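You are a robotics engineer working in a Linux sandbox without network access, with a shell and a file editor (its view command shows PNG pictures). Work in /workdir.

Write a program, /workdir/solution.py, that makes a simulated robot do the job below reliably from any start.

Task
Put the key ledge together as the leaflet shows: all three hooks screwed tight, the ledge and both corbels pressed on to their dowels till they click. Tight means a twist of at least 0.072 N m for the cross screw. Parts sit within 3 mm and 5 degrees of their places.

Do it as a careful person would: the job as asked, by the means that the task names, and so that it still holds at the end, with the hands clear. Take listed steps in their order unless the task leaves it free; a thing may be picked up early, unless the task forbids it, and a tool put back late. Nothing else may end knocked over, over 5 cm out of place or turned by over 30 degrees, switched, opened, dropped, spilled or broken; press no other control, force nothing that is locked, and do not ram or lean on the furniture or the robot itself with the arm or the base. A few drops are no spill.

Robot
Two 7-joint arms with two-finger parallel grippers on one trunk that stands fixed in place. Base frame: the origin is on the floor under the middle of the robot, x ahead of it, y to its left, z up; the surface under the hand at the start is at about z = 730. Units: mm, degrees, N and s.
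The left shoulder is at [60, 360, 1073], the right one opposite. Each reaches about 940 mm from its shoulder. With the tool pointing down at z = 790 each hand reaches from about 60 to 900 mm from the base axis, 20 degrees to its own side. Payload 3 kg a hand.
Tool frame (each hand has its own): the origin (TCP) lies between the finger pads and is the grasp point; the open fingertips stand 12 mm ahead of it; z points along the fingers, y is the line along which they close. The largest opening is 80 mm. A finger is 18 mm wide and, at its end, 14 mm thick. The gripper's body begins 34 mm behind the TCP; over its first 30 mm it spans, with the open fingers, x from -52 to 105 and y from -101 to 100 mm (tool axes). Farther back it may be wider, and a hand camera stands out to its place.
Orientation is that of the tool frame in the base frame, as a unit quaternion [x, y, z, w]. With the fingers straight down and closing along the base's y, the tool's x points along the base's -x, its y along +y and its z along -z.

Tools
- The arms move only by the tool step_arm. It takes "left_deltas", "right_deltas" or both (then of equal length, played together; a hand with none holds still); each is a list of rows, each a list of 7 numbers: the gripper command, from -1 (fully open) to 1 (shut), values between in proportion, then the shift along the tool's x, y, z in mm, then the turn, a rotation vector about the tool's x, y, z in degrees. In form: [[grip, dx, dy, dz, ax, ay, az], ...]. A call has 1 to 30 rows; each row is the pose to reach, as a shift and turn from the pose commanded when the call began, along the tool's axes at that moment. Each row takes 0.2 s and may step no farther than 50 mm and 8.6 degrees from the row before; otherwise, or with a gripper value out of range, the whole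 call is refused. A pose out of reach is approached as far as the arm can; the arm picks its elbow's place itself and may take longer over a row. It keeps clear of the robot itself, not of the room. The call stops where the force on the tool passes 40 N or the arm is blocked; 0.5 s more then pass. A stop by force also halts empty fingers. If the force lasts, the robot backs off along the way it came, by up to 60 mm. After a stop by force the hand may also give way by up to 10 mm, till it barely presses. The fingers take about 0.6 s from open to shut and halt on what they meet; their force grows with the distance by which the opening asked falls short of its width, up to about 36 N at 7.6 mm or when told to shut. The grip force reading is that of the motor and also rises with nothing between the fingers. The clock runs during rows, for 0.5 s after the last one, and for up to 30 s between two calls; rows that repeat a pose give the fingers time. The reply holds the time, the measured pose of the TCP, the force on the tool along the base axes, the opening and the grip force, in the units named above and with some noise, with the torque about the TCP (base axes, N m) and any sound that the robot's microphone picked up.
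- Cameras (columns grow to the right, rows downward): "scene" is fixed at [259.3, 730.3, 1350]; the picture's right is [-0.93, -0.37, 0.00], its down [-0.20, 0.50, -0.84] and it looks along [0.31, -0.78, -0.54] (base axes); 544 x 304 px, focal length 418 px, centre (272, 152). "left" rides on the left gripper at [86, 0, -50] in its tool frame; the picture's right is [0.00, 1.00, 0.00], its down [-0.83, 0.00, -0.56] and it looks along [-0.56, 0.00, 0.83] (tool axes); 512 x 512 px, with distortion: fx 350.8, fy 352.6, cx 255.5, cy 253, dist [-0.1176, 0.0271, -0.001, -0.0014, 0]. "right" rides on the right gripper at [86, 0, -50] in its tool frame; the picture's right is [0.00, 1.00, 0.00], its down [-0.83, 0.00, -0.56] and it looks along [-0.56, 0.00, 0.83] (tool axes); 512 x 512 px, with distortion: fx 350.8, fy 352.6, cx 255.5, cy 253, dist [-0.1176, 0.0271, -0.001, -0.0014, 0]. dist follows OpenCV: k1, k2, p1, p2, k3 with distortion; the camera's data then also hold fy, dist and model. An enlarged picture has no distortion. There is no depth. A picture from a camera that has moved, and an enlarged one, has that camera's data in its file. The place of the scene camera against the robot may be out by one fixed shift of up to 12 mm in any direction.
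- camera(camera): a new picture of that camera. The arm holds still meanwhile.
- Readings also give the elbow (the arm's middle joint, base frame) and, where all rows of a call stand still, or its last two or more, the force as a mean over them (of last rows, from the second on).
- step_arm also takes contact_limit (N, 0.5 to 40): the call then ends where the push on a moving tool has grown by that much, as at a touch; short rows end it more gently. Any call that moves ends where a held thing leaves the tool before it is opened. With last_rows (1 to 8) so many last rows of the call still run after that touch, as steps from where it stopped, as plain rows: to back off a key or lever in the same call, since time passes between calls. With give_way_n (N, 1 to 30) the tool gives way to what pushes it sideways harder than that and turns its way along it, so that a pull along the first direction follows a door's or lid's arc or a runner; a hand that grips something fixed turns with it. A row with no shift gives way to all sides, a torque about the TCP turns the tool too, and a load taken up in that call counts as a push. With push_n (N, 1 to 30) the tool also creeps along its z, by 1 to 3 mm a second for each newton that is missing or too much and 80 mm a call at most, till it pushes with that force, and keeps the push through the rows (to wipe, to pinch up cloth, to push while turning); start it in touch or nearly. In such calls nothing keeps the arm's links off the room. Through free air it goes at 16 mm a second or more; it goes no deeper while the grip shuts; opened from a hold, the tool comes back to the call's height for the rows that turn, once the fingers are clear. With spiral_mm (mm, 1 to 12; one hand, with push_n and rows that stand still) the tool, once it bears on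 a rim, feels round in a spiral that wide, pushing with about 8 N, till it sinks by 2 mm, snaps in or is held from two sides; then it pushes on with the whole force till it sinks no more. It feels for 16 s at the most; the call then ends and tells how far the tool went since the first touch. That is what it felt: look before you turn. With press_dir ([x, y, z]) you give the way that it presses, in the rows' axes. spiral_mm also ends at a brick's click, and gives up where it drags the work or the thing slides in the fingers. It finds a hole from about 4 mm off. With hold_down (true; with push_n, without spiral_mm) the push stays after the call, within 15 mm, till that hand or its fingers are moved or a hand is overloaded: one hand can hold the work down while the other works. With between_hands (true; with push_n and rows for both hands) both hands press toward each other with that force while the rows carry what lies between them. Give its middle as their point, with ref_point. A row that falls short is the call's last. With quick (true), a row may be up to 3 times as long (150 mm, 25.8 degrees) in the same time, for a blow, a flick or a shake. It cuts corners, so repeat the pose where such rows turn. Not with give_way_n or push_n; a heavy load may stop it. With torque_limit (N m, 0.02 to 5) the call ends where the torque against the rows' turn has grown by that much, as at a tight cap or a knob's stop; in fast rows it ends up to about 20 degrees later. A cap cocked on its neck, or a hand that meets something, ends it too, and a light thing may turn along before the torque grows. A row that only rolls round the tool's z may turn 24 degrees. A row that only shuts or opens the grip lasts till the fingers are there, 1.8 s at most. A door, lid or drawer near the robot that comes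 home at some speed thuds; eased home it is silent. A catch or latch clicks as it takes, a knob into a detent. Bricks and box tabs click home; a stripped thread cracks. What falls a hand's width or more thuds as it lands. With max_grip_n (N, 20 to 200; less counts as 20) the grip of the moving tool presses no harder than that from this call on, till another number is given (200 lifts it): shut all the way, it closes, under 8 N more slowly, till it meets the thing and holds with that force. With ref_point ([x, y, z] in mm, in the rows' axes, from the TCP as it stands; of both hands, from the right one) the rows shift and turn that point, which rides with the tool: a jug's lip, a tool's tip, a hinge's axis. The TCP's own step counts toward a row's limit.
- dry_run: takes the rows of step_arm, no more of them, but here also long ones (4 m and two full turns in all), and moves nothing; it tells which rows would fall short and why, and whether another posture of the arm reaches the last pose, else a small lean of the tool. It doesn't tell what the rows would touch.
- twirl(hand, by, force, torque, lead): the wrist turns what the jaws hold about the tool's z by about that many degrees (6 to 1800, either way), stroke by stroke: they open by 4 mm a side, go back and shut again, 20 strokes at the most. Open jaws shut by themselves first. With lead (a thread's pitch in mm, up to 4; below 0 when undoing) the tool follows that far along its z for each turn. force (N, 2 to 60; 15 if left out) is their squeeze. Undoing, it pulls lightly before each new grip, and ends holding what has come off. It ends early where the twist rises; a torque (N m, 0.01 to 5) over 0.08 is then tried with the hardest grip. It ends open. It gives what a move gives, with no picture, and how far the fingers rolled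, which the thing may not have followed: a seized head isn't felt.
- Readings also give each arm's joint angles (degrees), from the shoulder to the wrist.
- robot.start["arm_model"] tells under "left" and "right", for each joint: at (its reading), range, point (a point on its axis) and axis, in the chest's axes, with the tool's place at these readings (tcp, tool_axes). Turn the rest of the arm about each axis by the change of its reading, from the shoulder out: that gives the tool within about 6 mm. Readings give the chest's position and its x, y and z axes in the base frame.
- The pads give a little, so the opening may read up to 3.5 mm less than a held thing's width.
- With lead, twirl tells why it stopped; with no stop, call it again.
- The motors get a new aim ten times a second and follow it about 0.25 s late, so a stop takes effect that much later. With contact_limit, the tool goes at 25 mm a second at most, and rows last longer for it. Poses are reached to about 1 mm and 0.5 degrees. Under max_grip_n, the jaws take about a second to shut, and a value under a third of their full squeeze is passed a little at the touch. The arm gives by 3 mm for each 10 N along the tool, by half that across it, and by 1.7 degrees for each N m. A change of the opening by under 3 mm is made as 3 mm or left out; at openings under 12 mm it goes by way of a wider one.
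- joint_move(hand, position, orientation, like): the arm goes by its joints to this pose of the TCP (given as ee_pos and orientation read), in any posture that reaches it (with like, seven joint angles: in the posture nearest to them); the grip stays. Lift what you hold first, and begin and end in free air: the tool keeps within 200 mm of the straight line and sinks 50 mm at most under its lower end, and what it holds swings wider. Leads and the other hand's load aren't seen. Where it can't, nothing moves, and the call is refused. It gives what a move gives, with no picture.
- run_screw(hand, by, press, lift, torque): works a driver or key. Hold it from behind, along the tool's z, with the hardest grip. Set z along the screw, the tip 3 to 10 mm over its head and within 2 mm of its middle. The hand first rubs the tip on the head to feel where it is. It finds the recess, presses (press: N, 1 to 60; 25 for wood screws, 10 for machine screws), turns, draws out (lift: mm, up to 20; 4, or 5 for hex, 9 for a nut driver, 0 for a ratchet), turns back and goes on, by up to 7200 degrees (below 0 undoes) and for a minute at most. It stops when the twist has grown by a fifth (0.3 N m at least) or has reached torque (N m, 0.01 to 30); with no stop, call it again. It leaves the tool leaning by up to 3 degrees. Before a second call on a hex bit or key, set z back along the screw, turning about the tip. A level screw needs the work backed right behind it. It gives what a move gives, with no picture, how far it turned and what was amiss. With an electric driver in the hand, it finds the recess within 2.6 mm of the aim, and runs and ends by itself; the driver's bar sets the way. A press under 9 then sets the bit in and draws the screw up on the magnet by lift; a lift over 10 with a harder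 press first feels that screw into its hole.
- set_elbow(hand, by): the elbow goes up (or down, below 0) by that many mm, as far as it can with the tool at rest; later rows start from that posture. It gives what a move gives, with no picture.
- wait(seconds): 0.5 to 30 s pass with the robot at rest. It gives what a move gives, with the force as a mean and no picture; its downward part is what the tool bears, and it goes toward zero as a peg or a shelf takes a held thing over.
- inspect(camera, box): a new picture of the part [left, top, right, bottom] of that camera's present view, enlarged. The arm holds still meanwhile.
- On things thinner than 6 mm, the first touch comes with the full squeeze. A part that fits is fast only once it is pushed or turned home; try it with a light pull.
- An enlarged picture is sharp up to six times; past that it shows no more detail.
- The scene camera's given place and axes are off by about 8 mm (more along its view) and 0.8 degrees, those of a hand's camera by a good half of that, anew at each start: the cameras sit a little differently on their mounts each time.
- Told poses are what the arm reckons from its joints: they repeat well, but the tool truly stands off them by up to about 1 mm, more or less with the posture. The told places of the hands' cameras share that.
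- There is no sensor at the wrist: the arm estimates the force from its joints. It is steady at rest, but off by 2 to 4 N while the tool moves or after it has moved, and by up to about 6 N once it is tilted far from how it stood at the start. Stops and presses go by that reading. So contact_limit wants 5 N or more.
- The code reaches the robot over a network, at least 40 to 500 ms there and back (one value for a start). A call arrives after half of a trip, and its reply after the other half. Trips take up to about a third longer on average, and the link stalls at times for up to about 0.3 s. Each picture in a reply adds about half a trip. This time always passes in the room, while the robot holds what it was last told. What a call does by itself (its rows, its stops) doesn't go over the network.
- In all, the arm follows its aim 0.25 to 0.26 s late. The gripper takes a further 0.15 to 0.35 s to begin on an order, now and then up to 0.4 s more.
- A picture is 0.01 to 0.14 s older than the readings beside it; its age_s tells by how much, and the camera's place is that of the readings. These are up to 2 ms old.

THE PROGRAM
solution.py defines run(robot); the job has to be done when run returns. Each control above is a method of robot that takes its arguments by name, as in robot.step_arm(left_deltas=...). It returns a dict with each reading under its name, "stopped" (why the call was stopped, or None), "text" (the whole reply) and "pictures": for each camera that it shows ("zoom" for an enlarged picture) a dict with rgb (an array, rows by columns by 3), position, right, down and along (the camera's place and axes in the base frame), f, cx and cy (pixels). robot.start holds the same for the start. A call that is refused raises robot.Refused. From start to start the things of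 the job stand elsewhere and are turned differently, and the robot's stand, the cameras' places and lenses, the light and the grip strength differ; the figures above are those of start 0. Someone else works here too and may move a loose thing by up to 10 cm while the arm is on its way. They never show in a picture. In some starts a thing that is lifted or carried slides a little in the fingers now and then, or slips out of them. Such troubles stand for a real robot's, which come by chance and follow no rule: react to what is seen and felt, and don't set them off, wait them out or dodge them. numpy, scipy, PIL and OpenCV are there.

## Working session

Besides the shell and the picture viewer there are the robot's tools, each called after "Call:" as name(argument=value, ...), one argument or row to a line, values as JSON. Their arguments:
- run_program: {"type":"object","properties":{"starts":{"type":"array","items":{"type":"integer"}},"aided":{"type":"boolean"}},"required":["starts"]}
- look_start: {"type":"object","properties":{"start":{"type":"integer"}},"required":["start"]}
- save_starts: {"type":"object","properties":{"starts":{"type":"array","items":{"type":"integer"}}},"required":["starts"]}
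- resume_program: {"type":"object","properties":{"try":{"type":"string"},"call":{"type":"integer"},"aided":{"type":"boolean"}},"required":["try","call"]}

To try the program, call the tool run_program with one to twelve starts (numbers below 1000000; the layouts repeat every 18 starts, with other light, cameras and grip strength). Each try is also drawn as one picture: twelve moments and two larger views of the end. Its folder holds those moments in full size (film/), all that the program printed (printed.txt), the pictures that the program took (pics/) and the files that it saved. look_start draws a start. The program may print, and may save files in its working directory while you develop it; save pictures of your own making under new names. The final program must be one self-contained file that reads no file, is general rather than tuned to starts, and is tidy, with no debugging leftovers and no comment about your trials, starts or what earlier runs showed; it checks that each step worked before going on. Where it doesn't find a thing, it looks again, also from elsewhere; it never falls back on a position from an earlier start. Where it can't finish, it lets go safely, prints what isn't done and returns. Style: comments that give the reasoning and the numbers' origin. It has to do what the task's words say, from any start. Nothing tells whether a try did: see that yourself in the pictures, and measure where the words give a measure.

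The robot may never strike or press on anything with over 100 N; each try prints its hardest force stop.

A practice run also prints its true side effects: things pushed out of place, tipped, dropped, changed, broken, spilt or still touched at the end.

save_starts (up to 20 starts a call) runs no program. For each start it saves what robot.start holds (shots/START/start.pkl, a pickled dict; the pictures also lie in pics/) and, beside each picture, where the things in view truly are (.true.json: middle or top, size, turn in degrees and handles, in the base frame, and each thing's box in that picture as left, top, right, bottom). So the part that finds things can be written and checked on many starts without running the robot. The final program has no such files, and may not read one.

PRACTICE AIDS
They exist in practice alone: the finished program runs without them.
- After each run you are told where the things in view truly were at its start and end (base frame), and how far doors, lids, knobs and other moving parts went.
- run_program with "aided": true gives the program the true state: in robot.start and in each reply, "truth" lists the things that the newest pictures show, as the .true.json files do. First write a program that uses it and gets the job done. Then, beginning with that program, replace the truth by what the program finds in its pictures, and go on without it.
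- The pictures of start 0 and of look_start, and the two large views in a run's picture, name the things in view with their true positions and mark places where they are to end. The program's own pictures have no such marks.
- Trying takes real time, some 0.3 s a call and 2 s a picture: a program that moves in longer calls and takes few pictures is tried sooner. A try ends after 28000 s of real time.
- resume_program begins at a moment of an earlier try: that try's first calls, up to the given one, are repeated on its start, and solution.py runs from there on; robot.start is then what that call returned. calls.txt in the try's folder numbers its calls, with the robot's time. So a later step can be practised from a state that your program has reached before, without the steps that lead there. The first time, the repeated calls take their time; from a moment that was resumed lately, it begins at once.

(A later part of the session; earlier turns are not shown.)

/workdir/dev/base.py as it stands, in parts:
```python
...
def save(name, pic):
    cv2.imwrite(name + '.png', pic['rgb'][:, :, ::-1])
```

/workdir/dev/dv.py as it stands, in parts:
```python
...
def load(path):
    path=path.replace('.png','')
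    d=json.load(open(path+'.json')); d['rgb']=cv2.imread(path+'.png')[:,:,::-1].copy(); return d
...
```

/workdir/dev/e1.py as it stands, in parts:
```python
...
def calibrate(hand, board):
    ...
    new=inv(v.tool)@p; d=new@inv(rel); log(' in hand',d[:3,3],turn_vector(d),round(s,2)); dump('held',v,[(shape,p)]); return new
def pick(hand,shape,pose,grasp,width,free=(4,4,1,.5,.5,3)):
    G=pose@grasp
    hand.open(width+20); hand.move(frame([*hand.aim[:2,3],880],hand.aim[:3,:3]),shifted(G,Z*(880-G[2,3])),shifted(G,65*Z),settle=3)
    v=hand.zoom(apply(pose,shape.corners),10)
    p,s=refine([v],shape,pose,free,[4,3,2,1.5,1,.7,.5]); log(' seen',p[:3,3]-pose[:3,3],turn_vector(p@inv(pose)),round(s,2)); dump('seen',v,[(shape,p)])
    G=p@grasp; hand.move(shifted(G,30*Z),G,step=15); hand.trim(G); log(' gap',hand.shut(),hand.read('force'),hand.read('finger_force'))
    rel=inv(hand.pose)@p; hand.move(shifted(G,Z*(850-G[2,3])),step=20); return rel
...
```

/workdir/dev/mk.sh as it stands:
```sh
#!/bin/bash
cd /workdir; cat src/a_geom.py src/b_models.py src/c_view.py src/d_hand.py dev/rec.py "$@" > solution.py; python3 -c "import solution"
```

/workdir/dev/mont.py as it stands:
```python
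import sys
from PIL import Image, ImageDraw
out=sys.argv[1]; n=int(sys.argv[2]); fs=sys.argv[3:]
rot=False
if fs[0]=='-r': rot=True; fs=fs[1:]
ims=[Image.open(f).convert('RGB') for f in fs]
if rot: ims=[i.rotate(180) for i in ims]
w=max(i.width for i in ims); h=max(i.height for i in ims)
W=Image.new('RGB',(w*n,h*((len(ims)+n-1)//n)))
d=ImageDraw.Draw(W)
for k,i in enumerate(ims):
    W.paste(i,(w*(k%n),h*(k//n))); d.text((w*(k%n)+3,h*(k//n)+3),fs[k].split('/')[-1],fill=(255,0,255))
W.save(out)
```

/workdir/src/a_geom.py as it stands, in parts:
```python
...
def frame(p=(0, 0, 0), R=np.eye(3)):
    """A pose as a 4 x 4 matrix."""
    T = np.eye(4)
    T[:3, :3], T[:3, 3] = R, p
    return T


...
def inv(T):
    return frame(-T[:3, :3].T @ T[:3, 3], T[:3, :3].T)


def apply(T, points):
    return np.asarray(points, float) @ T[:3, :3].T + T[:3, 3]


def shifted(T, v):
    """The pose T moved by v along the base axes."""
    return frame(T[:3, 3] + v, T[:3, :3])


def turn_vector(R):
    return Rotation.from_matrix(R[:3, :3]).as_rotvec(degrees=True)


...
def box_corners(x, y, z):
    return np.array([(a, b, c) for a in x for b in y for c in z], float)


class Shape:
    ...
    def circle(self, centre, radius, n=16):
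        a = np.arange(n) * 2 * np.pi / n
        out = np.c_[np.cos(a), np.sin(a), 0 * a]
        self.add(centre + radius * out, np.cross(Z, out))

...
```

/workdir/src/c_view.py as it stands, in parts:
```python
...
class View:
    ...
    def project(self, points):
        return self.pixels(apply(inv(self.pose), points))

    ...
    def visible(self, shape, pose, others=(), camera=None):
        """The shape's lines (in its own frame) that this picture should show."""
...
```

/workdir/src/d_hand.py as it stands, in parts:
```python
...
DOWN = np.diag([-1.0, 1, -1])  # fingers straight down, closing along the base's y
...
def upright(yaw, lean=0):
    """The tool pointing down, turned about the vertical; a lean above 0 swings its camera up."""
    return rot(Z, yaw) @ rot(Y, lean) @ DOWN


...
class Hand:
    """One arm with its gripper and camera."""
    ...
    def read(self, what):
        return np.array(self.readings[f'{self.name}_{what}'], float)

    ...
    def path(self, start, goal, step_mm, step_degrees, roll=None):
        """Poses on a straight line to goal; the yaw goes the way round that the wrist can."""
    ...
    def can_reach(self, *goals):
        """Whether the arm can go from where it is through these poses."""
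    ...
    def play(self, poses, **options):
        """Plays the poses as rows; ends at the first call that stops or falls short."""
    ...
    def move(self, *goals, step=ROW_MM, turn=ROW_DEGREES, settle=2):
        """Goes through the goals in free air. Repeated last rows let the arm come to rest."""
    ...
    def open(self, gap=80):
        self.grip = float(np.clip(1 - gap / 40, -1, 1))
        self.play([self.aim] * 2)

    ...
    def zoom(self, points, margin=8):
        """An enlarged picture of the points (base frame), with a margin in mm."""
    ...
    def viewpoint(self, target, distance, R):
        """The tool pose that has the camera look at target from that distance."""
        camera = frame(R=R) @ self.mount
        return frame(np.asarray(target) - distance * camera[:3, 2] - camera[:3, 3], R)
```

View /workdir/dev/m.png

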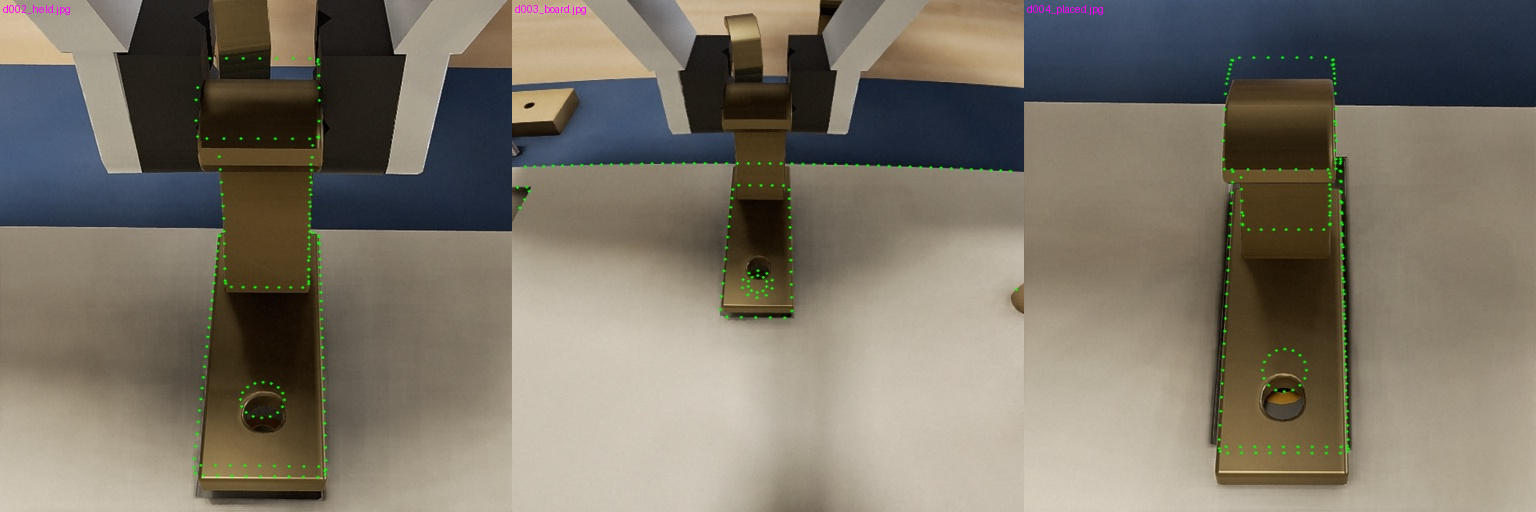

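```bash
cd /workdir; python3 -c "
import pickle
s,t=pickle.load(open('runs/007_start0/tape.pkl','rb'))
last=None
for i,(n,k,r) in enumerate(t):
    if 'left_ee_pos' in r: last=r
    if 20<i<62:
        print(i+1,n,last['left_ee_pos'],last['left_orientation'],last['left_finger_gap'],last['left_force'],[(x['centre'],x['yaw'],x['tilt']) for x in r['truth'] if x['name'] in('key hook',)][:3])
print(t[22][2].keys())
"
```

```text
22 step_arm [518.6, 215.0, 839.5] [0.228, 0.974, -0.001, -0.001] 34.0 [0.7, -2.1, 0.6] [([478.0, 96.0, 757.0], -98.0, 20), ([504.0, 221.0, 758.0], 64.0, 0), ([499.0, 48.0, 758.0], 105.0, 0)]
23 inspect [518.6, 215.0, 839.5] [0.228, 0.974, -0.001, -0.001] 34.0 [0.7, -2.1, 0.6] [([478.0, 96.0, 757.0], -98.0, 20), ([504.0, 221.0, 758.0], 64.0, 0), ([499.0, 48.0, 758.0], 105.0, 0)]
24 step_arm [517.8, 213.4, 774.1] [0.223, 0.975, 0.001, 0.001] 34.0 [-0.3, -1.4, 0.6] [([478.0, 96.0, 757.0], -98.0, 20), ([504.0, 221.0, 758.0], 64.0, 0), ([499.0, 48.0, 758.0], 105.0, 0)]
25 step_arm [517.9, 213.4, 773.2] [0.223, 0.975, 0.001, 0.001] 34.0 [-0.2, -1.2, 0.8] [([478.0, 96.0, 757.0], -98.0, 20), ([504.0, 221.0, 758.0], 64.0, 0), ([499.0, 48.0, 758.0], 105.0, 0)]
26 step_arm [518.7, 213.6, 774.1] [0.227, 0.974, 0.0, -0.002] 34.0 [-0.3, -0.7, -1.2] [([478.0, 96.0, 757.0], -98.0, 20), ([504.0, 221.0, 758.0], 64.0, 0), ([499.0, 48.0, 758.0], 105.0, 0)]
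27 step_arm [517.5, 213.2, 773.2] [0.228, 0.974, 0.002, 0.001] 34.0 [0.2, -0.5, -1.1] [([478.0, 96.0, 757.0], -98.0, 20), ([504.0, 221.0, 758.0], 64.0, 0), ([499.0, 48.0, 758.0], 105.0, 0)]
28 step_arm [517.6, 213.2, 773.2] [0.223, 0.975, 0.001, 0.001] 13.6 [-0.3, -0.7, -0.9] [([478.0, 96.0, 757.0], -98.0, 20), ([504.0, 221.0, 758.0], 64.0, 1), ([499.0, 48.0, 758.0], 105.0, 0)]
29 step_arm [517.7, 212.9, 850.0] [0.223, 0.975, 0.001, 0.001] 13.4 [0.0, -0.8, -1.1] [([478.0, 96.0, 757.0], -98.0, 20), ([502.0, 221.0, 832.0], 64.0, 3), ([499.0, 48.0, 758.0], 105.0, 0)]
30 step_arm [605.9, 62.0, 801.5] [1.0, 0.006, 0.0, 0.002] 13.4 [0.0, -1.0, -1.1] [([478.0, 96.0, 757.0], -98.0, 20), ([624.0, 63.0, 783.0], -89.0, 3), ([499.0, 48.0, 758.0], 105.0, 0)]
31 inspect [605.9, 62.0, 801.5] [1.0, 0.006, 0.0, 0.002] 13.4 [0.0, -1.0, -1.1] [([478.0, 96.0, 757.0], -98.0, 20), ([624.0, 63.0, 783.0], -89.0, 3), ([499.0, 48.0, 758.0], 105.0, 0)]
32 camera [605.9, 62.0, 801.5] [1.0, 0.006, 0.0, 0.002] 13.4 [0.0, -1.0, -1.1] [([478.0, 96.0, 757.0], -98.0, 20), ([624.0, 63.0, 783.0], -89.0, 3), ([499.0, 48.0, 758.0], 105.0, 0)]
33 step_arm [605.7, 61.5, 796.9] [1.0, 0.006, -0.01, 0.002] 13.4 [0.1, -0.9, 3.4] [([478.0, 96.0, 757.0], -98.0, 20), ([624.0, 62.0, 778.0], -89.0, 3), ([499.0, 48.0, 758.0], 105.0, 0)]
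34 step_arm [605.8, 61.6, 796.7] [1.0, 0.005, -0.01, 0.003] 13.4 [-1.1, -1.3, 5.7] [([478.0, 96.0, 757.0], -98.0, 20), ([624.0, 62.0, 778.0], -89.0, 3), ([499.0, 48.0, 758.0], 105.0, 0)]
35 step_arm [605.2, 61.6, 795.4] [1.0, 0.005, -0.017, 0.003] 13.6 [-1.8, -1.2, 7.1] [([478.0, 96.0, 757.0], -98.0, 20), ([624.0, 62.0, 778.0], -89.0, 1), ([499.0, 48.0, 758.0], 105.0, 0)]
36 step_arm [606.1, 61.3, 794.5] [1.0, 0.005, -0.017, 0.003] 13.6 [-1.9, -1.5, 7.3] [([478.0, 96.0, 757.0], -98.0, 20), ([625.0, 62.0, 777.0], -89.0, 0), ([499.0, 48.0, 758.0], 105.0, 0)]
37 step_arm [606.0, 61.6, 792.3] [1.0, 0.005, -0.016, 0.003] 13.6 [-2.0, -2.4, 0.8] [([478.0, 96.0, 757.0], -98.0, 20), ([626.0, 62.0, 776.0], -89.0, 4), ([499.0, 48.0, 758.0], 105.0, 0)]
38 wait [605.8, 62.0, 792.6] [1.0, 0.004, -0.019, 0.005] 13.6 [-0.3, -4.0, -0.2] [([478.0, 96.0, 757.0], -98.0, 20), ([625.0, 63.0, 776.0], -89.0, 4), ([499.0, 48.0, 758.0], 105.0, 0)]
39 step_arm [605.8, 62.4, 791.9] [1.0, 0.008, -0.019, 0.005] 33.6 [-0.1, -2.0, -1.1] [([478.0, 96.0, 757.0], -98.0, 20), ([626.0, 62.0, 776.0], -89.0, 4), ([499.0, 48.0, 758.0], 105.0, 0)]
40 step_arm [606.1, 62.2, 851.6] [1.0, 0.008, -0.019, 0.005] 33.6 [-1.3, -2.1, -0.5] [([478.0, 96.0, 757.0], -98.0, 20), ([626.0, 62.0, 776.0], -89.0, 4), ([499.0, 48.0, 758.0], 105.0, 0)]
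41 camera [606.1, 62.2, 851.6] [1.0, 0.008, -0.019, 0.005] 33.6 [-1.3, -2.1, -0.5] [([478.0, 96.0, 757.0], -98.0, 20), ([626.0, 62.0, 776.0], -89.0, 4), ([499.0, 48.0, 758.0], 105.0, 0)]
42 inspect [606.1, 62.2, 851.6] [1.0, 0.008, -0.019, 0.005] 33.6 [-1.3, -2.1, -0.5] [([478.0, 96.0, 757.0], -98.0, 20), ([626.0, 62.0, 776.0], -89.0, 4), ([499.0, 48.0, 758.0], 105.0, 0)]
43 step_arm [606.1, 62.2, 851.5] [1.0, 0.008, -0.019, 0.005] 33.6 [-1.2, -2.0, -0.4] [([478.0, 96.0, 757.0], -98.0, 20), ([626.0, 62.0, 776.0], -89.0, 4), ([499.0, 48.0, 758.0], 105.0, 0)]
44 step_arm [513.7, 52.2, 839.0] [0.992, 0.13, 0.001, -0.002] 33.6 [0.2, -0.8, 0.0] [([478.0, 96.0, 757.0], -98.0, 20), ([626.0, 62.0, 776.0], -89.0, 4), ([499.0, 48.0, 758.0], 105.0, 0)]
45 inspect [513.7, 52.2, 839.0] [0.992, 0.13, 0.001, -0.002] 33.6 [0.2, -0.8, 0.0] [([478.0, 96.0, 757.0], -98.0, 20), ([626.0, 62.0, 776.0], -89.0, 4), ([499.0, 48.0, 758.0], 105.0, 0)]
46 step_arm [512.3, 51.7, 774.7] [0.992, 0.129, 0.005, -0.004] 33.6 [-1.3, -0.8, 1.0] [([478.0, 96.0, 757.0], -98.0, 20), ([626.0, 62.0, 776.0], -89.0, 4), ([499.0, 48.0, 758.0], 105.0, 0)]
47 step_arm [512.3, 51.8, 774.8] [0.992, 0.129, 0.006, 0.0] 33.6 [-1.5, -0.2, 0.3] [([478.0, 96.0, 757.0], -98.0, 20), ([626.0, 62.0, 776.0], -89.0, 4), ([499.0, 48.0, 758.0], 105.0, 0)]
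48 step_arm [512.0, 49.9, 774.4] [0.992, 0.13, 0.002, 0.002] 33.6 [-1.2, -0.8, 0.4] [([478.0, 96.0, 757.0], -98.0, 20), ([626.0, 62.0, 776.0], -89.0, 4), ([499.0, 48.0, 758.0], 105.0, 0)]
49 step_arm [512.5, 51.5, 774.3] [0.992, 0.13, 0.005, -0.003] 33.6 [-0.4, -0.9, -0.3] [([478.0, 96.0, 757.0], -98.0, 20), ([626.0, 62.0, 776.0], -89.0, 4), ([499.0, 48.0, 758.0], 105.0, 0)]
50 step_arm [512.2, 51.9, 774.2] [0.992, 0.13, 0.006, -0.004] 13.7 [0.0, -1.1, 0.0] [([478.0, 96.0, 757.0], -98.0, 20), ([626.0, 62.0, 776.0], -89.0, 4), ([499.0, 48.0, 758.0], 105.0, 1)]
51 step_arm [512.6, 51.0, 850.1] [0.992, 0.13, 0.005, -0.004] 13.7 [-0.7, -0.4, -1.4] [([478.0, 96.0, 757.0], -98.0, 20), ([626.0, 62.0, 776.0], -89.0, 4), ([499.0, 48.0, 834.0], 105.0, 1)]
52 step_arm [606.1, -34.1, 802.2] [0.002, 1.0, -0.001, -0.003] 13.7 [0.2, -1.0, -0.3] [([478.0, 96.0, 757.0], -98.0, 20), ([626.0, 62.0, 776.0], -89.0, 4), ([621.0, -33.0, 786.0], -90.0, 1)]
53 inspect [606.1, -34.1, 802.2] [0.002, 1.0, -0.001, -0.003] 13.7 [0.2, -1.0, -0.3] [([478.0, 96.0, 757.0], -98.0, 20), ([626.0, 62.0, 776.0], -89.0, 4), ([621.0, -33.0, 786.0], -90.0, 1)]
54 camera [606.1, -34.1, 802.2] [0.002, 1.0, -0.001, -0.003] 13.7 [0.2, -1.0, -0.3] [([478.0, 96.0, 757.0], -98.0, 20), ([626.0, 62.0, 776.0], -89.0, 4), ([621.0, -33.0, 786.0], -90.0, 1)]
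55 step_arm [604.3, -33.9, 794.2] [0.001, 1.0, -0.004, 0.025] 13.7 [-0.7, -0.2, 1.2] [([478.0, 96.0, 757.0], -98.0, 20), ([626.0, 62.0, 776.0], -89.0, 4), ([620.0, -33.0, 779.0], -90.0, 4)]
56 step_arm [602.7, -33.5, 793.7] [0.001, 1.0, -0.006, 0.028] 13.7 [-0.8, -0.6, 0.8] [([478.0, 96.0, 757.0], -98.0, 20), ([626.0, 62.0, 776.0], -89.0, 4), ([619.0, -33.0, 779.0], -90.0, 4)]
57 step_arm [604.6, -34.2, 795.2] [-0.003, 1.0, -0.005, 0.028] 13.7 [-1.2, -0.5, -0.3] [([478.0, 96.0, 757.0], -98.0, 20), ([626.0, 62.0, 776.0], -89.0, 4), ([620.0, -33.0, 780.0], -89.0, 4)]
58 step_arm [603.4, -32.9, 793.7] [0.001, 1.0, -0.006, 0.028] 13.7 [-1.1, -1.2, -0.1] [([478.0, 96.0, 757.0], -98.0, 20), ([626.0, 62.0, 776.0], -89.0, 4), ([619.0, -32.0, 779.0], -90.0, 4)]
59 step_arm [603.6, -33.1, 790.8] [0.001, 1.0, -0.006, 0.028] 13.7 [-0.7, -1.7, 0.5] [([478.0, 96.0, 757.0], -98.0, 20), ([626.0, 62.0, 776.0], -89.0, 4), ([619.0, -33.0, 776.0], -90.0, 4)]
60 wait [603.6, -33.1, 790.8] [0.001, 1.0, -0.006, 0.028] 13.7 [-0.8, -1.6, 0.6] [([478.0, 96.0, 757.0], -98.0, 20), ([626.0, 62.0, 776.0], -89.0, 4), ([619.0, -33.0, 776.0], -90.0, 4)]
61 step_arm [603.7, -33.0, 790.8] [0.001, 1.0, -0.006, 0.028] 33.7 [-0.6, -1.6, 0.4] [([478.0, 96.0, 757.0], -98.0, 20), ([626.0, 62.0, 776.0], -89.0, 4), ([621.0, -33.0, 774.0], -90.0, 0)]
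62 step_arm [603.1, -32.7, 850.1] [0.001, 1.0, -0.006, 0.028] 33.7 [0.1, -1.9, -0.2] [([478.0, 96.0, 757.0], -98.0, 20), ([626.0, 62.0, 776.0], -89.0, 4), ([621.0, -33.0, 774.0], -90.0, 0)]
dict_keys(['stopped', 'text', '2.65 times; it has an f, cx and cy of its own', 'truth', 'pictures'])
```

```bash
cd /workdir; cat > dev/rec.py <<'EOF'


# ---- dev only
import pickle, time, traceback, os
np.set_printoptions(suppress=True, precision=2, linewidth=170)
LOG = []
REPLAY = None  # (tape file, calls)
def log(*a):
    LOG.append(' '.join(str(x) for x in a))
class Recorder:
    def __init__(s, robot):
        s.robot, s.start, s.Refused, s.tape, s.old = robot, robot.start, robot.Refused, [], []
        if REPLAY:
            s.start, old = pickle.load(open(REPLAY[0], 'rb')); s.old = old[:REPLAY[1]]
        s.truth = s.start.get('truth'); s.t = 0
    def __getattr__(s, name):
        def f(**kw):
            n = len(s.tape)
            if n < len(s.old):
                if s.old[n][0] != name: raise RuntimeError(f'replay differs at {n+1}: {s.old[n][0]} vs {name}')
                r = s.old[n][2]
                if isinstance(r, str): s.tape.append(s.old[n]); raise s.Refused(r)
                if n + 1 == len(s.old): log('---- live from here')
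            else:
                try: r = getattr(s.robot, name)(**kw)
                except s.robot.Refused as e:
                    s.tape.append((name, kw, str(e))); log('REFUSED', name, e); raise
            s.tape.append((name, kw, r))
            if r.get('truth'): s.truth = r['truth']
            s.t = r.get('time') or s.t
            extra = [l for l in r['text'].split('\n') if not l.startswith(('time:', 'left_', 'right_', 'chest ', 'truth', 'taken')) and 'joints allow' not in l and 'every row is in reach' not in l and 'cy of its own' not in l]
            if extra and name not in ('camera', 'inspect'): log(f'  [{len(s.tape)} {name} t={r.get("time")}]', ' | '.join(extra)[:500].replace("; the commanded pose now lies on the row's line, as far along as the tool got", ''))
            return dict(r)
        return f
def dump(name, view, items, others=()):
    im = np.ascontiguousarray(view.rgb[:, :, ::-1]).copy()
    for shape, pose in items:
        p, t = view.visible(shape, pose, view.fingers + list(others))
        if len(p):
            for u in view.project(apply(pose, p)):
                cv2.circle(im, (int(round(u[0] * 16)), int(round(u[1] * 16))), 12, (0, 255, 0), -1, cv2.LINE_AA, 4)
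    dump.n = getattr(dump, 'n', 0) + 1
    cv2.imwrite(f'd{dump.n:03d}_{name}.jpg', im)
def recorded(main):
    def run(robot):
        rec = Recorder(robot)
        try: main(rec)
        except Exception: log(traceback.format_exc()); print(traceback.format_exc()[-600:])
        open('log.txt', 'w').write('\n'.join(LOG) + '\n')
        pickle.dump((rec.start, rec.tape), open('tape.pkl', 'wb'))
    return run
EOF
python3 - <<'EOF'
s=open('/workdir/dev/e1.py').read()
i=s.index('def pick(')
open('/workdir/dev/ecommon.py','w').write(s[:i])
EOF
cat > dev/e2.py <<'EOF'
def trim2(hand,goal,n=4,gain=1.0):
    out=[]
    for _ in range(n):
        e=goal[:3,3]-hand.pose[:3,3]; out.append(e)
        hand.play([shifted(hand.aim,gain*e)]*3)
    out.append(goal[:3,3]-hand.pose[:3,3]); log(' trim',gain,*out)
def main(robot):
    rd=dict(robot.start); L,R=Hand(robot,'left',rd),Hand(robot,'right',rd)
    log('can read',os.path.exists('/workdir/runs/007_start0/tape.pkl'),os.getcwd())
    T=robot.truth; get=lambda n:[t for t in T if t['name']==n]
    b0=frame(get('back board')[0]['centre'][:2]+[738])
    R.move(frame((400,-430,1030),DOWN))
    board=calibrate(L,b0)
    views={}
    def look(name,c,size,poses):
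        for yaw,lean,d in poses:
            G=L.viewpoint(c,d,upright(yaw,lean))
            if G[2,3]<815: log('low',name,yaw,lean,G[2,3]); continue
            if not L.can_reach(G): log('far',name,yaw,lean); continue
            L.move(frame([*L.aim[:2,3],max(880,L.aim[2,3])],L.aim[:3,:3]),frame([*G[:2,3],max(880,G[2,3])],G[:3,:3]),G,settle=4)
            views.setdefault(name,[]).append(L.zoom(np.array(c)+box_corners(*[(-size,size)]*3),1))
    for t in T:
        if t['tilt']>60:
            look(t['name'],t['centre'],22 if 'hook' in t['name'] else 30,[(0,30,190),(-90,30,190),(90,30,190),(0,0,200),(-90,0,200),(90,0,200),(-180,0,200)])
            if 'corbel' in t['name']: look(t['name'],t['centre'],30,[(y,-25,230) for y in (t['yaw'],t['yaw']+90,t['yaw']-90,t['yaw']-180)])
    h=[t for t in get('key hook') if t['tilt']==0]
    if any('hook' in t['name'] and t['tilt']>60 for t in T):
        t=h[0]; look('standing',t['centre'],22,[(t['yaw']+90+a,l,d) for a,l,d in((0,0,190),(180,0,190),(90,-25,215),(-90,-25,215),(45,-10,200),(135,-10,200))])
        t=max(get('cross screw'),key=lambda t:t['centre'][1]); look('screw',t['centre'],10,[(0,0,180),(-90,-25,215),(0,30,180)])
    for k,(gain,yaw) in enumerate(((1,0),(1,-180),(0.6,0),(0.6,-180),(1,-90))):
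        G=frame(apply(board,(-20,95-40*k,90)),upright(yaw)); L.move(shifted(G,60*Z),G,settle=3); trim2(L,G,4,gain); log('  rot',turn_vector(inv(G)@L.pose))
    pickle.dump(({k:[v.__dict__ for v in vs] for k,vs in views.items()},board,T),open('views.pkl','wb'))
run=recorded(main)
EOF
dev/mk.sh dev/ecommon.py dev/e2.py
```

```text
(no output)
```

Call:
run_program(
  starts=[14,13],
  aided=true,
)

```text
start 14: the program ran to its end; ended at 157 s after 87 calls; force stops 0; side effects: none; picture: runs/008_start14/film.png
truly, at the start (base frame, mm): key hook middle [531.0, 44.0, 758.0], turned -79.0 degrees; key hook middle [603.0, 316.0, 758.0], turned -50.0 degrees; key hook middle [491.0, 193.0, 738.0], turned -15.0 degrees; cross screw middle [601.0, 42.0, 749.0], turned -73.0 degrees; ledge middle [815.0, 17.0, 772.0], turned -90.0 degrees; cross screw middle [560.0, 185.0, 749.0], turned 75.0 degrees; corbel middle [700.0, 346.0, 765.0], turned 113.0 degrees; corbel middle [778.0, 351.0, 765.0], turned -48.0 degrees; cross screw middle [525.0, -173.0, 741.0], turned -100.0 degrees; cross screwdriver middle [690.0, -273.0, 753.0], turned 0.0 degrees; back board middle [695.0, 17.0, 753.0], turned -90.0 degrees; blue work board middle [690.0, 17.0, 741.0], turned -90.0 degrees
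truly, at the end (base frame, mm): key hook middle [531.0, 44.0, 758.0], turned -79.0 degrees; key hook middle [603.0, 316.0, 758.0], turned -50.0 degrees; key hook middle [491.0, 193.0, 738.0], turned -15.0 degrees; cross screw middle [601.0, 42.0, 749.0], turned -73.0 degrees; ledge middle [815.0, 17.0, 772.0], turned -90.0 degrees; cross screw middle [560.0, 185.0, 749.0], turned 75.0 degrees; corbel middle [700.0, 346.0, 765.0], turned 113.0 degrees; corbel middle [778.0, 351.0, 765.0], turned -48.0 degrees; cross screw middle [525.0, -173.0, 741.0], turned -100.0 degrees; back board middle [695.0, 17.0, 753.0], turned -90.0 degrees; blue work board middle [690.0, 17.0, 741.0], turned -90.0 degrees; cross screwdriver middle [690.0, -273.0, 753.0], turned 0.0 degrees; leaflet middle [974.0, 34.0, 863.0], turned -90.0 degrees

start 13: the program ran to its end; ended at 136 s after 67 calls; force stops 0; side effects: none; picture: runs/008_start13/film.png
truly, at the start (base frame, mm): key hook middle [516.0, 216.0, 758.0], turned -99.0 degrees; key hook middle [525.0, 92.0, 758.0], turned -93.0 degrees; key hook middle [525.0, 32.0, 758.0], turned -88.0 degrees; ledge middle [765.0, -33.0, 772.0], turned -90.0 degrees; corbel middle [707.0, 343.0, 740.0], turned -15.0 degrees; corbel middle [606.0, 306.0, 765.0], turned 169.0 degrees; cross screwdriver middle [640.0, -323.0, 753.0], turned 0.0 degrees; back board middle [645.0, -33.0, 753.0], turned -90.0 degrees; blue work board middle [640.0, -33.0, 741.0], turned -90.0 degrees; leaflet middle [923.0, -51.0, 863.0], turned -93.0 degrees
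truly, at the end (base frame, mm): key hook middle [525.0, 92.0, 758.0], turned -93.0 degrees; key hook middle [525.0, 32.0, 758.0], turned -88.0 degrees; ledge middle [765.0, -33.0, 772.0], turned -90.0 degrees; cross screw middle [503.0, -197.0, 749.0], turned 25.0 degrees; corbel middle [707.0, 343.0, 740.0], turned -15.0 degrees; cross screw middle [488.0, -136.0, 749.0], turned -45.0 degrees; back board middle [645.0, -33.0, 753.0], turned -90.0 degrees; blue work board middle [640.0, -33.0, 741.0], turned -90.0 degrees; cross screwdriver middle [640.0, -323.0, 753.0], turned 0.0 degrees; leaflet middle [923.0, -51.0, 863.0], turned -93.0 degrees
```

```bash
cd /workdir; cat runs/008_start14/log.txt runs/008_start13/log.txt | cut -c1-260; python3 - <<'EOF'
import pickle,cv2,numpy as np
for r in ('008_start14','008_start13'):
    V,b,T=pickle.load(open(f'/workdir/runs/{r}/views.pkl','rb'))
    for k,vs in V.items():
        print(k,len(vs))
        for i,v in enumerate(vs): cv2.imwrite(f'/tmp/{k.split()[-1]}{i}.png',v['rgb'][::-1,::-1,::-1])
EOF
python3 dev/mont.py dev/m.png 4 /tmp/hook[0-3].png /tmp/standing[0-3].png
```

```text
can read True /workdir/runs/008_start14
left BA [ 0.23  3.55  4.54  0.09  0.13  0.    0.01 -0.11  1.42 -0.05] [0.9  0.86 0.93 0.89]
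left joint [ 0.07  0.11  0.15  0.01 -0.01 -0.07  0.14 -0.03 -0.02  0.06] [0.9  0.85 0.92 0.9  1.   1.   1.   0.   0.   1.  ]
 board [695.14  16.86 739.4 ] mount [ 80.84   0.29 -48.38]
  view [695.13  16.82 739.57] [ 0.04 -0.21 -0.01] 0.89
  view [695.11  17.24 739.71] [0.07 0.   0.  ] 0.89
  view [695.17  17.25 739.46] [-0.18 -0.03  0.02] 0.93
  view [695.43  16.83 739.04] [-0.01 -0.07  0.04] 0.92
  [35 dry_run t=None] left hand would fall short: row 4, 5, 6 (row 4: joint 7 at its end (1 is at the shoulder); short by 3.0 mm and 123.0 degrees; another posture of the arm reaches the last pose)
far key hook -180 0
  [53 dry_run t=None] left hand would fall short: row 5, 6, 7 (row 5: joint 2, 7 at its end (1 is at the shoulder); short by 3.0 mm and 99.0 degrees; another posture of the arm reaches the last pose)
far standing 175.0 -10
 trim 1 [-0.07  0.36 -0.1 ] [ 0.33 -0.74 -0.3 ] [ 0.23  0.36 -0.2 ] [0.03 0.46 0.8 ] [-0.07 -0.14 -0.3 ]
  rot [0. 0. 0.]
 trim 1 [ 0.43 -0.04 -0.  ] [ 0.43 -0.04 -0.  ] [-0.67 -0.34 -0.  ] [ 0.53 -0.04 -0.1 ] [ 0.53 -0.04 -0.  ]
  rot [-0.11 -0.11  0.  ]
 trim 0.6 [ 0.44  0.06 -0.2 ] [ 0.44  0.06 -0.3 ] [-0.66 -0.34  0.6 ] [ 0.34  0.06 -0.6 ] [ 0.24  0.06 -0.6 ]
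  rot [ 0.   -0.11  0.11]
 trim 0.6 [ 0.25 -0.44 -0.  ] [ 0.15  0.66 -0.1 ] [ 0.55 -0.34 -0.1 ] [ 0.65 -0.34 -0.1 ] [-0.35  0.46  0.2 ]
  rot [0.23 0.   0.  ]
 trim 1 [ 0.45 -0.44  0.2 ] [ 0.05  0.06 -0.1 ] [ 0.05  0.06 -0.2 ] [ 0.05  0.06 -0.2 ] [ 0.05  0.06 -0.1 ]
  rot [ 0.   -0.16  0.16]
can read True /workdir/runs/008_start13
left BA [ 2.35  2.48 -1.62  0.19  0.17 -0.81 -0.29  0.82  1.31  0.14] [0.9  0.91 0.91 0.94]
left joint [-0.14  0.3   0.98  0.09  0.02  0.12 -0.14 -0.07 -0.64 -0.13] [0.88 0.85 0.89 0.8  1.   1.   1.   0.   0.   1.  ]
 board [644.57 -32.25 738.67] mount [ 84.35   1.92 -52.42]
  view [644.46 -32.25 738.44] [ 0.1  -0.01  0.03] 0.9
  view [644.54 -32.67 738.37] [0.11 0.   0.04] 0.91
  view [644.75 -31.79 738.48] [0.01 0.15 0.06] 0.92
  view [645.2  -32.24 738.24] [0.08 0.12 0.07] 0.94
  [35 dry_run t=None] left hand would fall short: row 5, 6 (row 5: joint 7 at its end (1 is at the shoulder); short by 2.0 mm and 71.0 degrees; another posture of the arm reaches the last pose)
far corbel -180 0
  [42 dry_run t=None] left hand would fall short: row 6 (row 6: joint 2, 7 at its end (1 is at the shoulder); short by 11.0 mm and 102.0 degrees; another posture of the arm reaches the last pose)
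far corbel -105.0 -25
far corbel -195.0 -25
 trim 1 [ 0.25  0.35 -0.33] [0.25 0.15 0.57] [-0.85  0.25 -0.43] [ 0.45  0.35 -0.43] [ 0.45 -1.05  0.77]
  rot [-0.23  0.   -0.23]
 trim 1 [0.46 0.25 0.17] [0.46 0.25 0.17] [-0.74 -0.25 -0.83] [ 0.16  0.05 -0.03] [ 0.16  0.05 -0.03]
  rot [-0.11  0.11 -0.23]
 trim 0.6 [-0.03  1.05 -0.03] [ 0.27 -0.15 -0.13] [ 0.27 -0.15 -0.03] [ 0.27 -0.15 -0.03] [-0.63  0.35 -0.53]
  rot [0.11 0.11 0.11]
 trim 0.6 [-0.02 -0.45 -0.03] [-0.32  0.05 -0.33] [-0.32  0.05 -0.33] [-0.02 -0.05  0.67] [-0.22 -0.15 -0.43]
  rot [0.34 0.23 0.  ]
 trim 1 [-0.21 -0.45 -0.23] [-0.21  0.55 -0.33] [-0.21 -0.55  0.77] [-0.21  0.65 -0.43] [0.59 0.05 0.07]
  rot [-0.    0.32 -0.16]
key hook 6
standing 5
screw 3
corbel 8
```

View /workdir/dev/m.png

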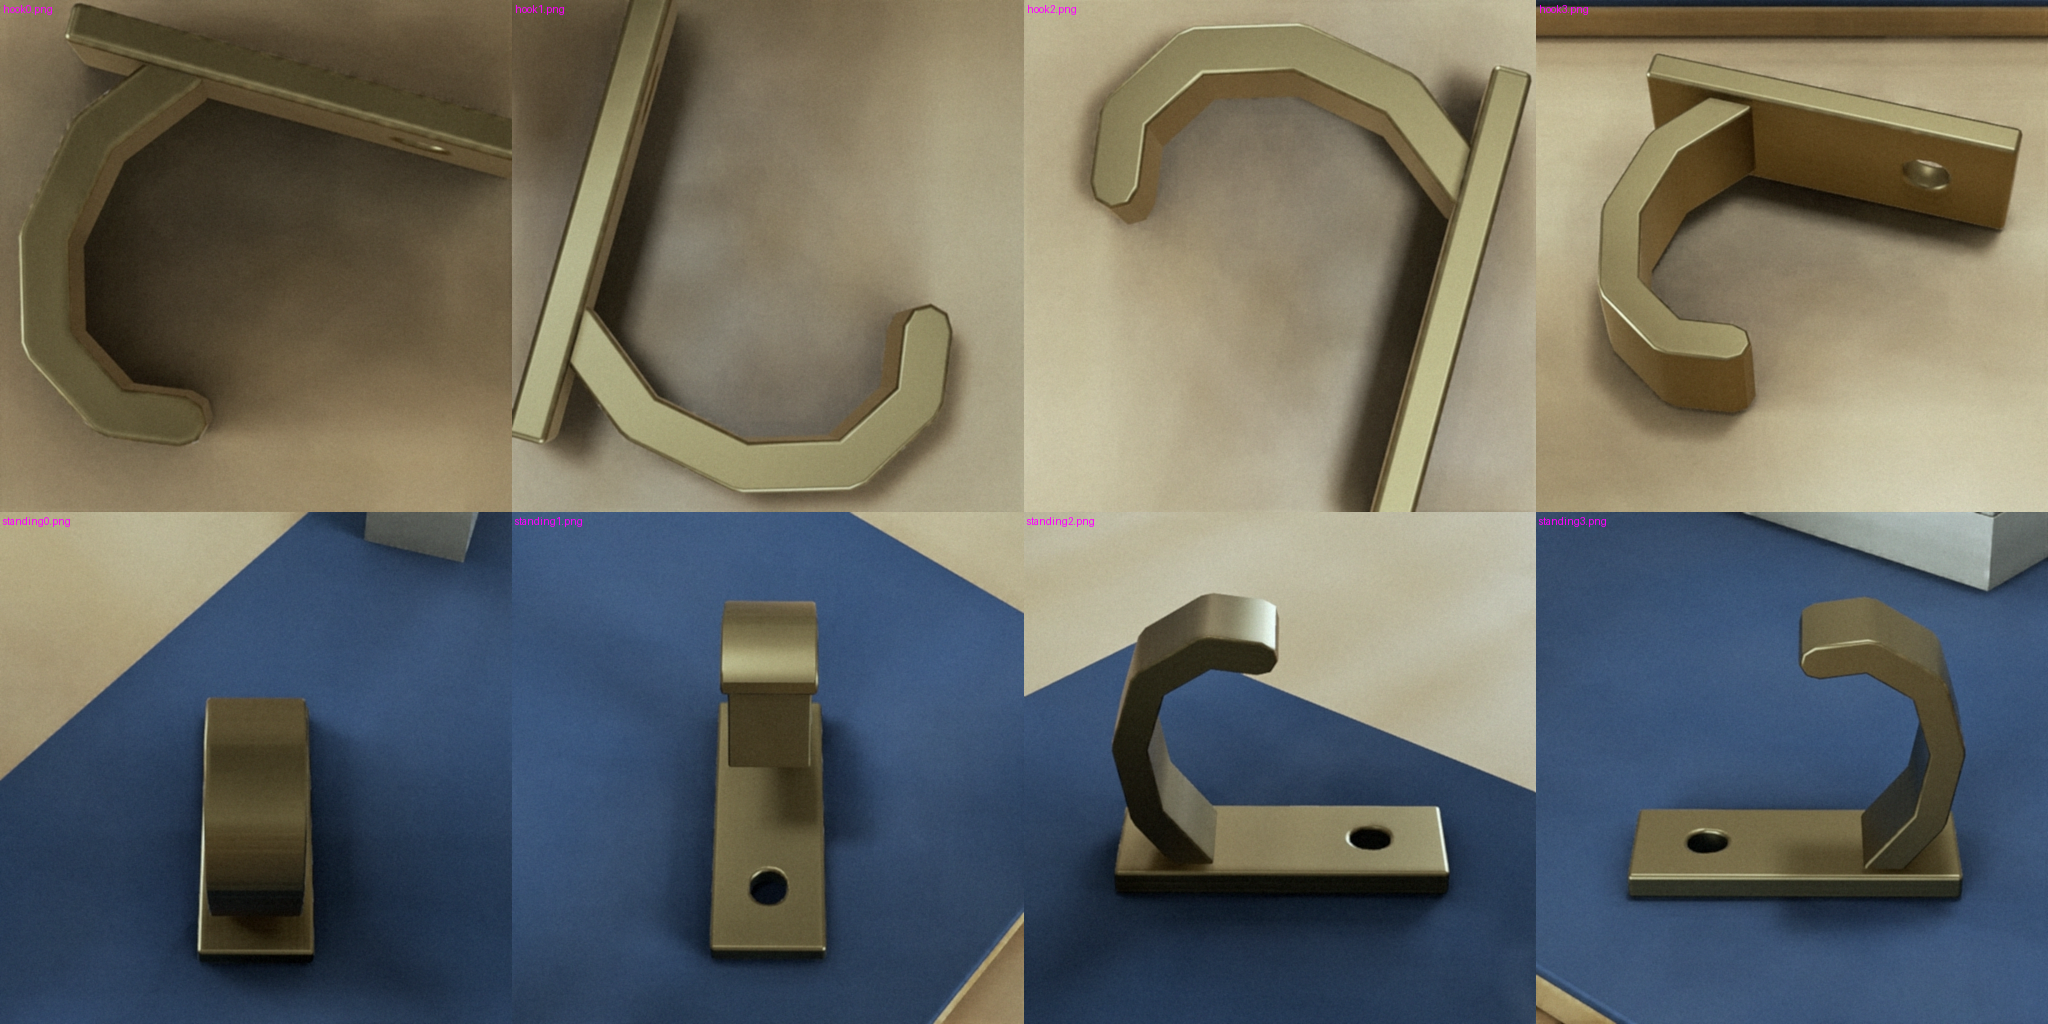

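```bash
cd /workdir; python3 dev/mont.py dev/m.png 4 /tmp/corbel[0367].png /tmp/corbel4.png /tmp/screw[0-2].png; python3 -c "
from PIL import Image
i=Image.open('/workdir/dev/m.png'); i.resize((1600,800),Image.LANCZOS).save('/workdir/dev/m.png')"; cat dev/dv.py
```

```text
import sys, json, glob, os, pickle
sys.path.insert(0,'/workdir/src')
import numpy as np, cv2
np.set_printoptions(suppress=True, precision=2, linewidth=170)
def load(path):
    path=path.replace('.png','')
    d=json.load(open(path+'.json')); d['rgb']=cv2.imread(path+'.png')[:,:,::-1].copy(); return d
def overlay(view, items, k=2, others=()):
    from a_geom import apply
    im=cv2.resize(view.rgb,None,fx=k,fy=k,interpolation=cv2.INTER_CUBIC)[:,:,::-1].copy()
    for shape,pose in items:
        p,t=view.visible(shape,pose,others)
        if len(p):
            for u in (view.project(apply(pose,p))+0.5)*k-0.5:
                cv2.circle(im,(int(round(u[0]*16)),int(round(u[1]*16))),16,(0,255,0),-1,cv2.LINE_AA,4)
    return im
def sheet(ims,n,out='dev/m.png'):
    h=max(i.shape[0] for i in ims); w=max(i.shape[1] for i in ims)
    W=np.zeros((h*((len(ims)+n-1)//n),w*n,3),np.uint8)
    for k,i in enumerate(ims): W[h*(k//n):h*(k//n)+i.shape[0],w*(k%n):w*(k%n)+i.shape[1]]=i
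    cv2.imwrite('/workdir/'+out,W)

def shapefit(views, make, s0, sslack, state, x0, xslack, reaches, perview=(0.5,0.05), others=(), focal=False):
    """dev only: fit shape parameters s, pose/mount parameters x and a small per-view camera error."""
    from a_geom import apply, inv, nudge, EDGE_FLOOR
    from scipy.spatial import cKDTree
    ns,nx=len(s0),len(x0); n=ns+nx+6*len(views)+1
    z=np.r_[s0,x0,np.zeros(6*len(views)+1)].astype(float); z0=z.copy()
    stiff=1/np.r_[sslack,xslack,np.tile([perview[0]]*3+[perview[1]]*3,len(views)),3 if focal else 1e-4]**2
    f0=[v.focal.copy() for v in views]
    for reach_mm in reaches:
        H=np.diag(stiff); g=stiff*(z0-z); hits=tot=0; rs=[]
        shapes=[make(z[:ns])]+[make(z[:ns]+d) for d in 0.01*np.eye(ns)]
        for vi,view in enumerate(views):
            o=ns+nx+6*vi
            def st(z):
                pose,cam=state(z[ns:ns+nx],view); view.focal=f0[vi]*(1+z[-1]/100); return pose,cam@nudge(z[o:o+6])
            pose,cam=st(z); view.mount=inv(view.told)@cam; view.fitpose=pose
            p,t=view.visible(shapes[0],pose,others)
            if len(p)<4: continue
            w=apply(pose,p); sc=view.scale(w.mean(0)); reach=max(reach_mm*sc,1.8)
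            found,ac,stg=view.edges(w,t@pose[:3,:3].T,reach); at=view.project(w); miss=((found-at)*ac).sum(1)
            J=np.zeros((len(p),n)); eye=apply(inv(pose),view.eye)
            for k in range(ns):
                q,_=shapes[k+1].lines(eye); d,i=cKDTree(q).query(p)
                J[:,k]=((view.project(apply(pose,q[i]))-at)*ac).sum(1)/0.01*(d<0.05)
            for k in list(range(ns,ns+nx))+list(range(o,o+6))+[n-1]:
                zz=z.copy(); zz[k]+=0.01; pk,ck=st(zz)
                J[:,k]=((view.pixels(apply(inv(ck)@pk,p))-at)*ac).sum(1)/0.01
            st(z)
            wt=np.clip((stg-0.6*EDGE_FLOOR)/(2*EDGE_FLOOR),0,1)/(1+(miss/(0.4*reach))**2)/max(1.0,0.3*reach)**2
            H+=J.T@(J*wt[:,None]); g+=J.T@(miss*wt); hits+=((stg>EDGE_FLOOR)&(abs(miss)<1.2)).sum(); tot+=len(p); rs+=list(abs(miss[stg>EDGE_FLOOR]))
        z+=np.linalg.solve(H,g)
    print('share',round(hits/tot,2),'median px',round(np.median(rs),2),'focal%',round(z[-1],2))
    return z[:ns],z[ns:ns+nx],z[ns+nx:-1].reshape(-1,6),np.sqrt(np.diag(np.linalg.inv(H)))[:ns+nx]
```

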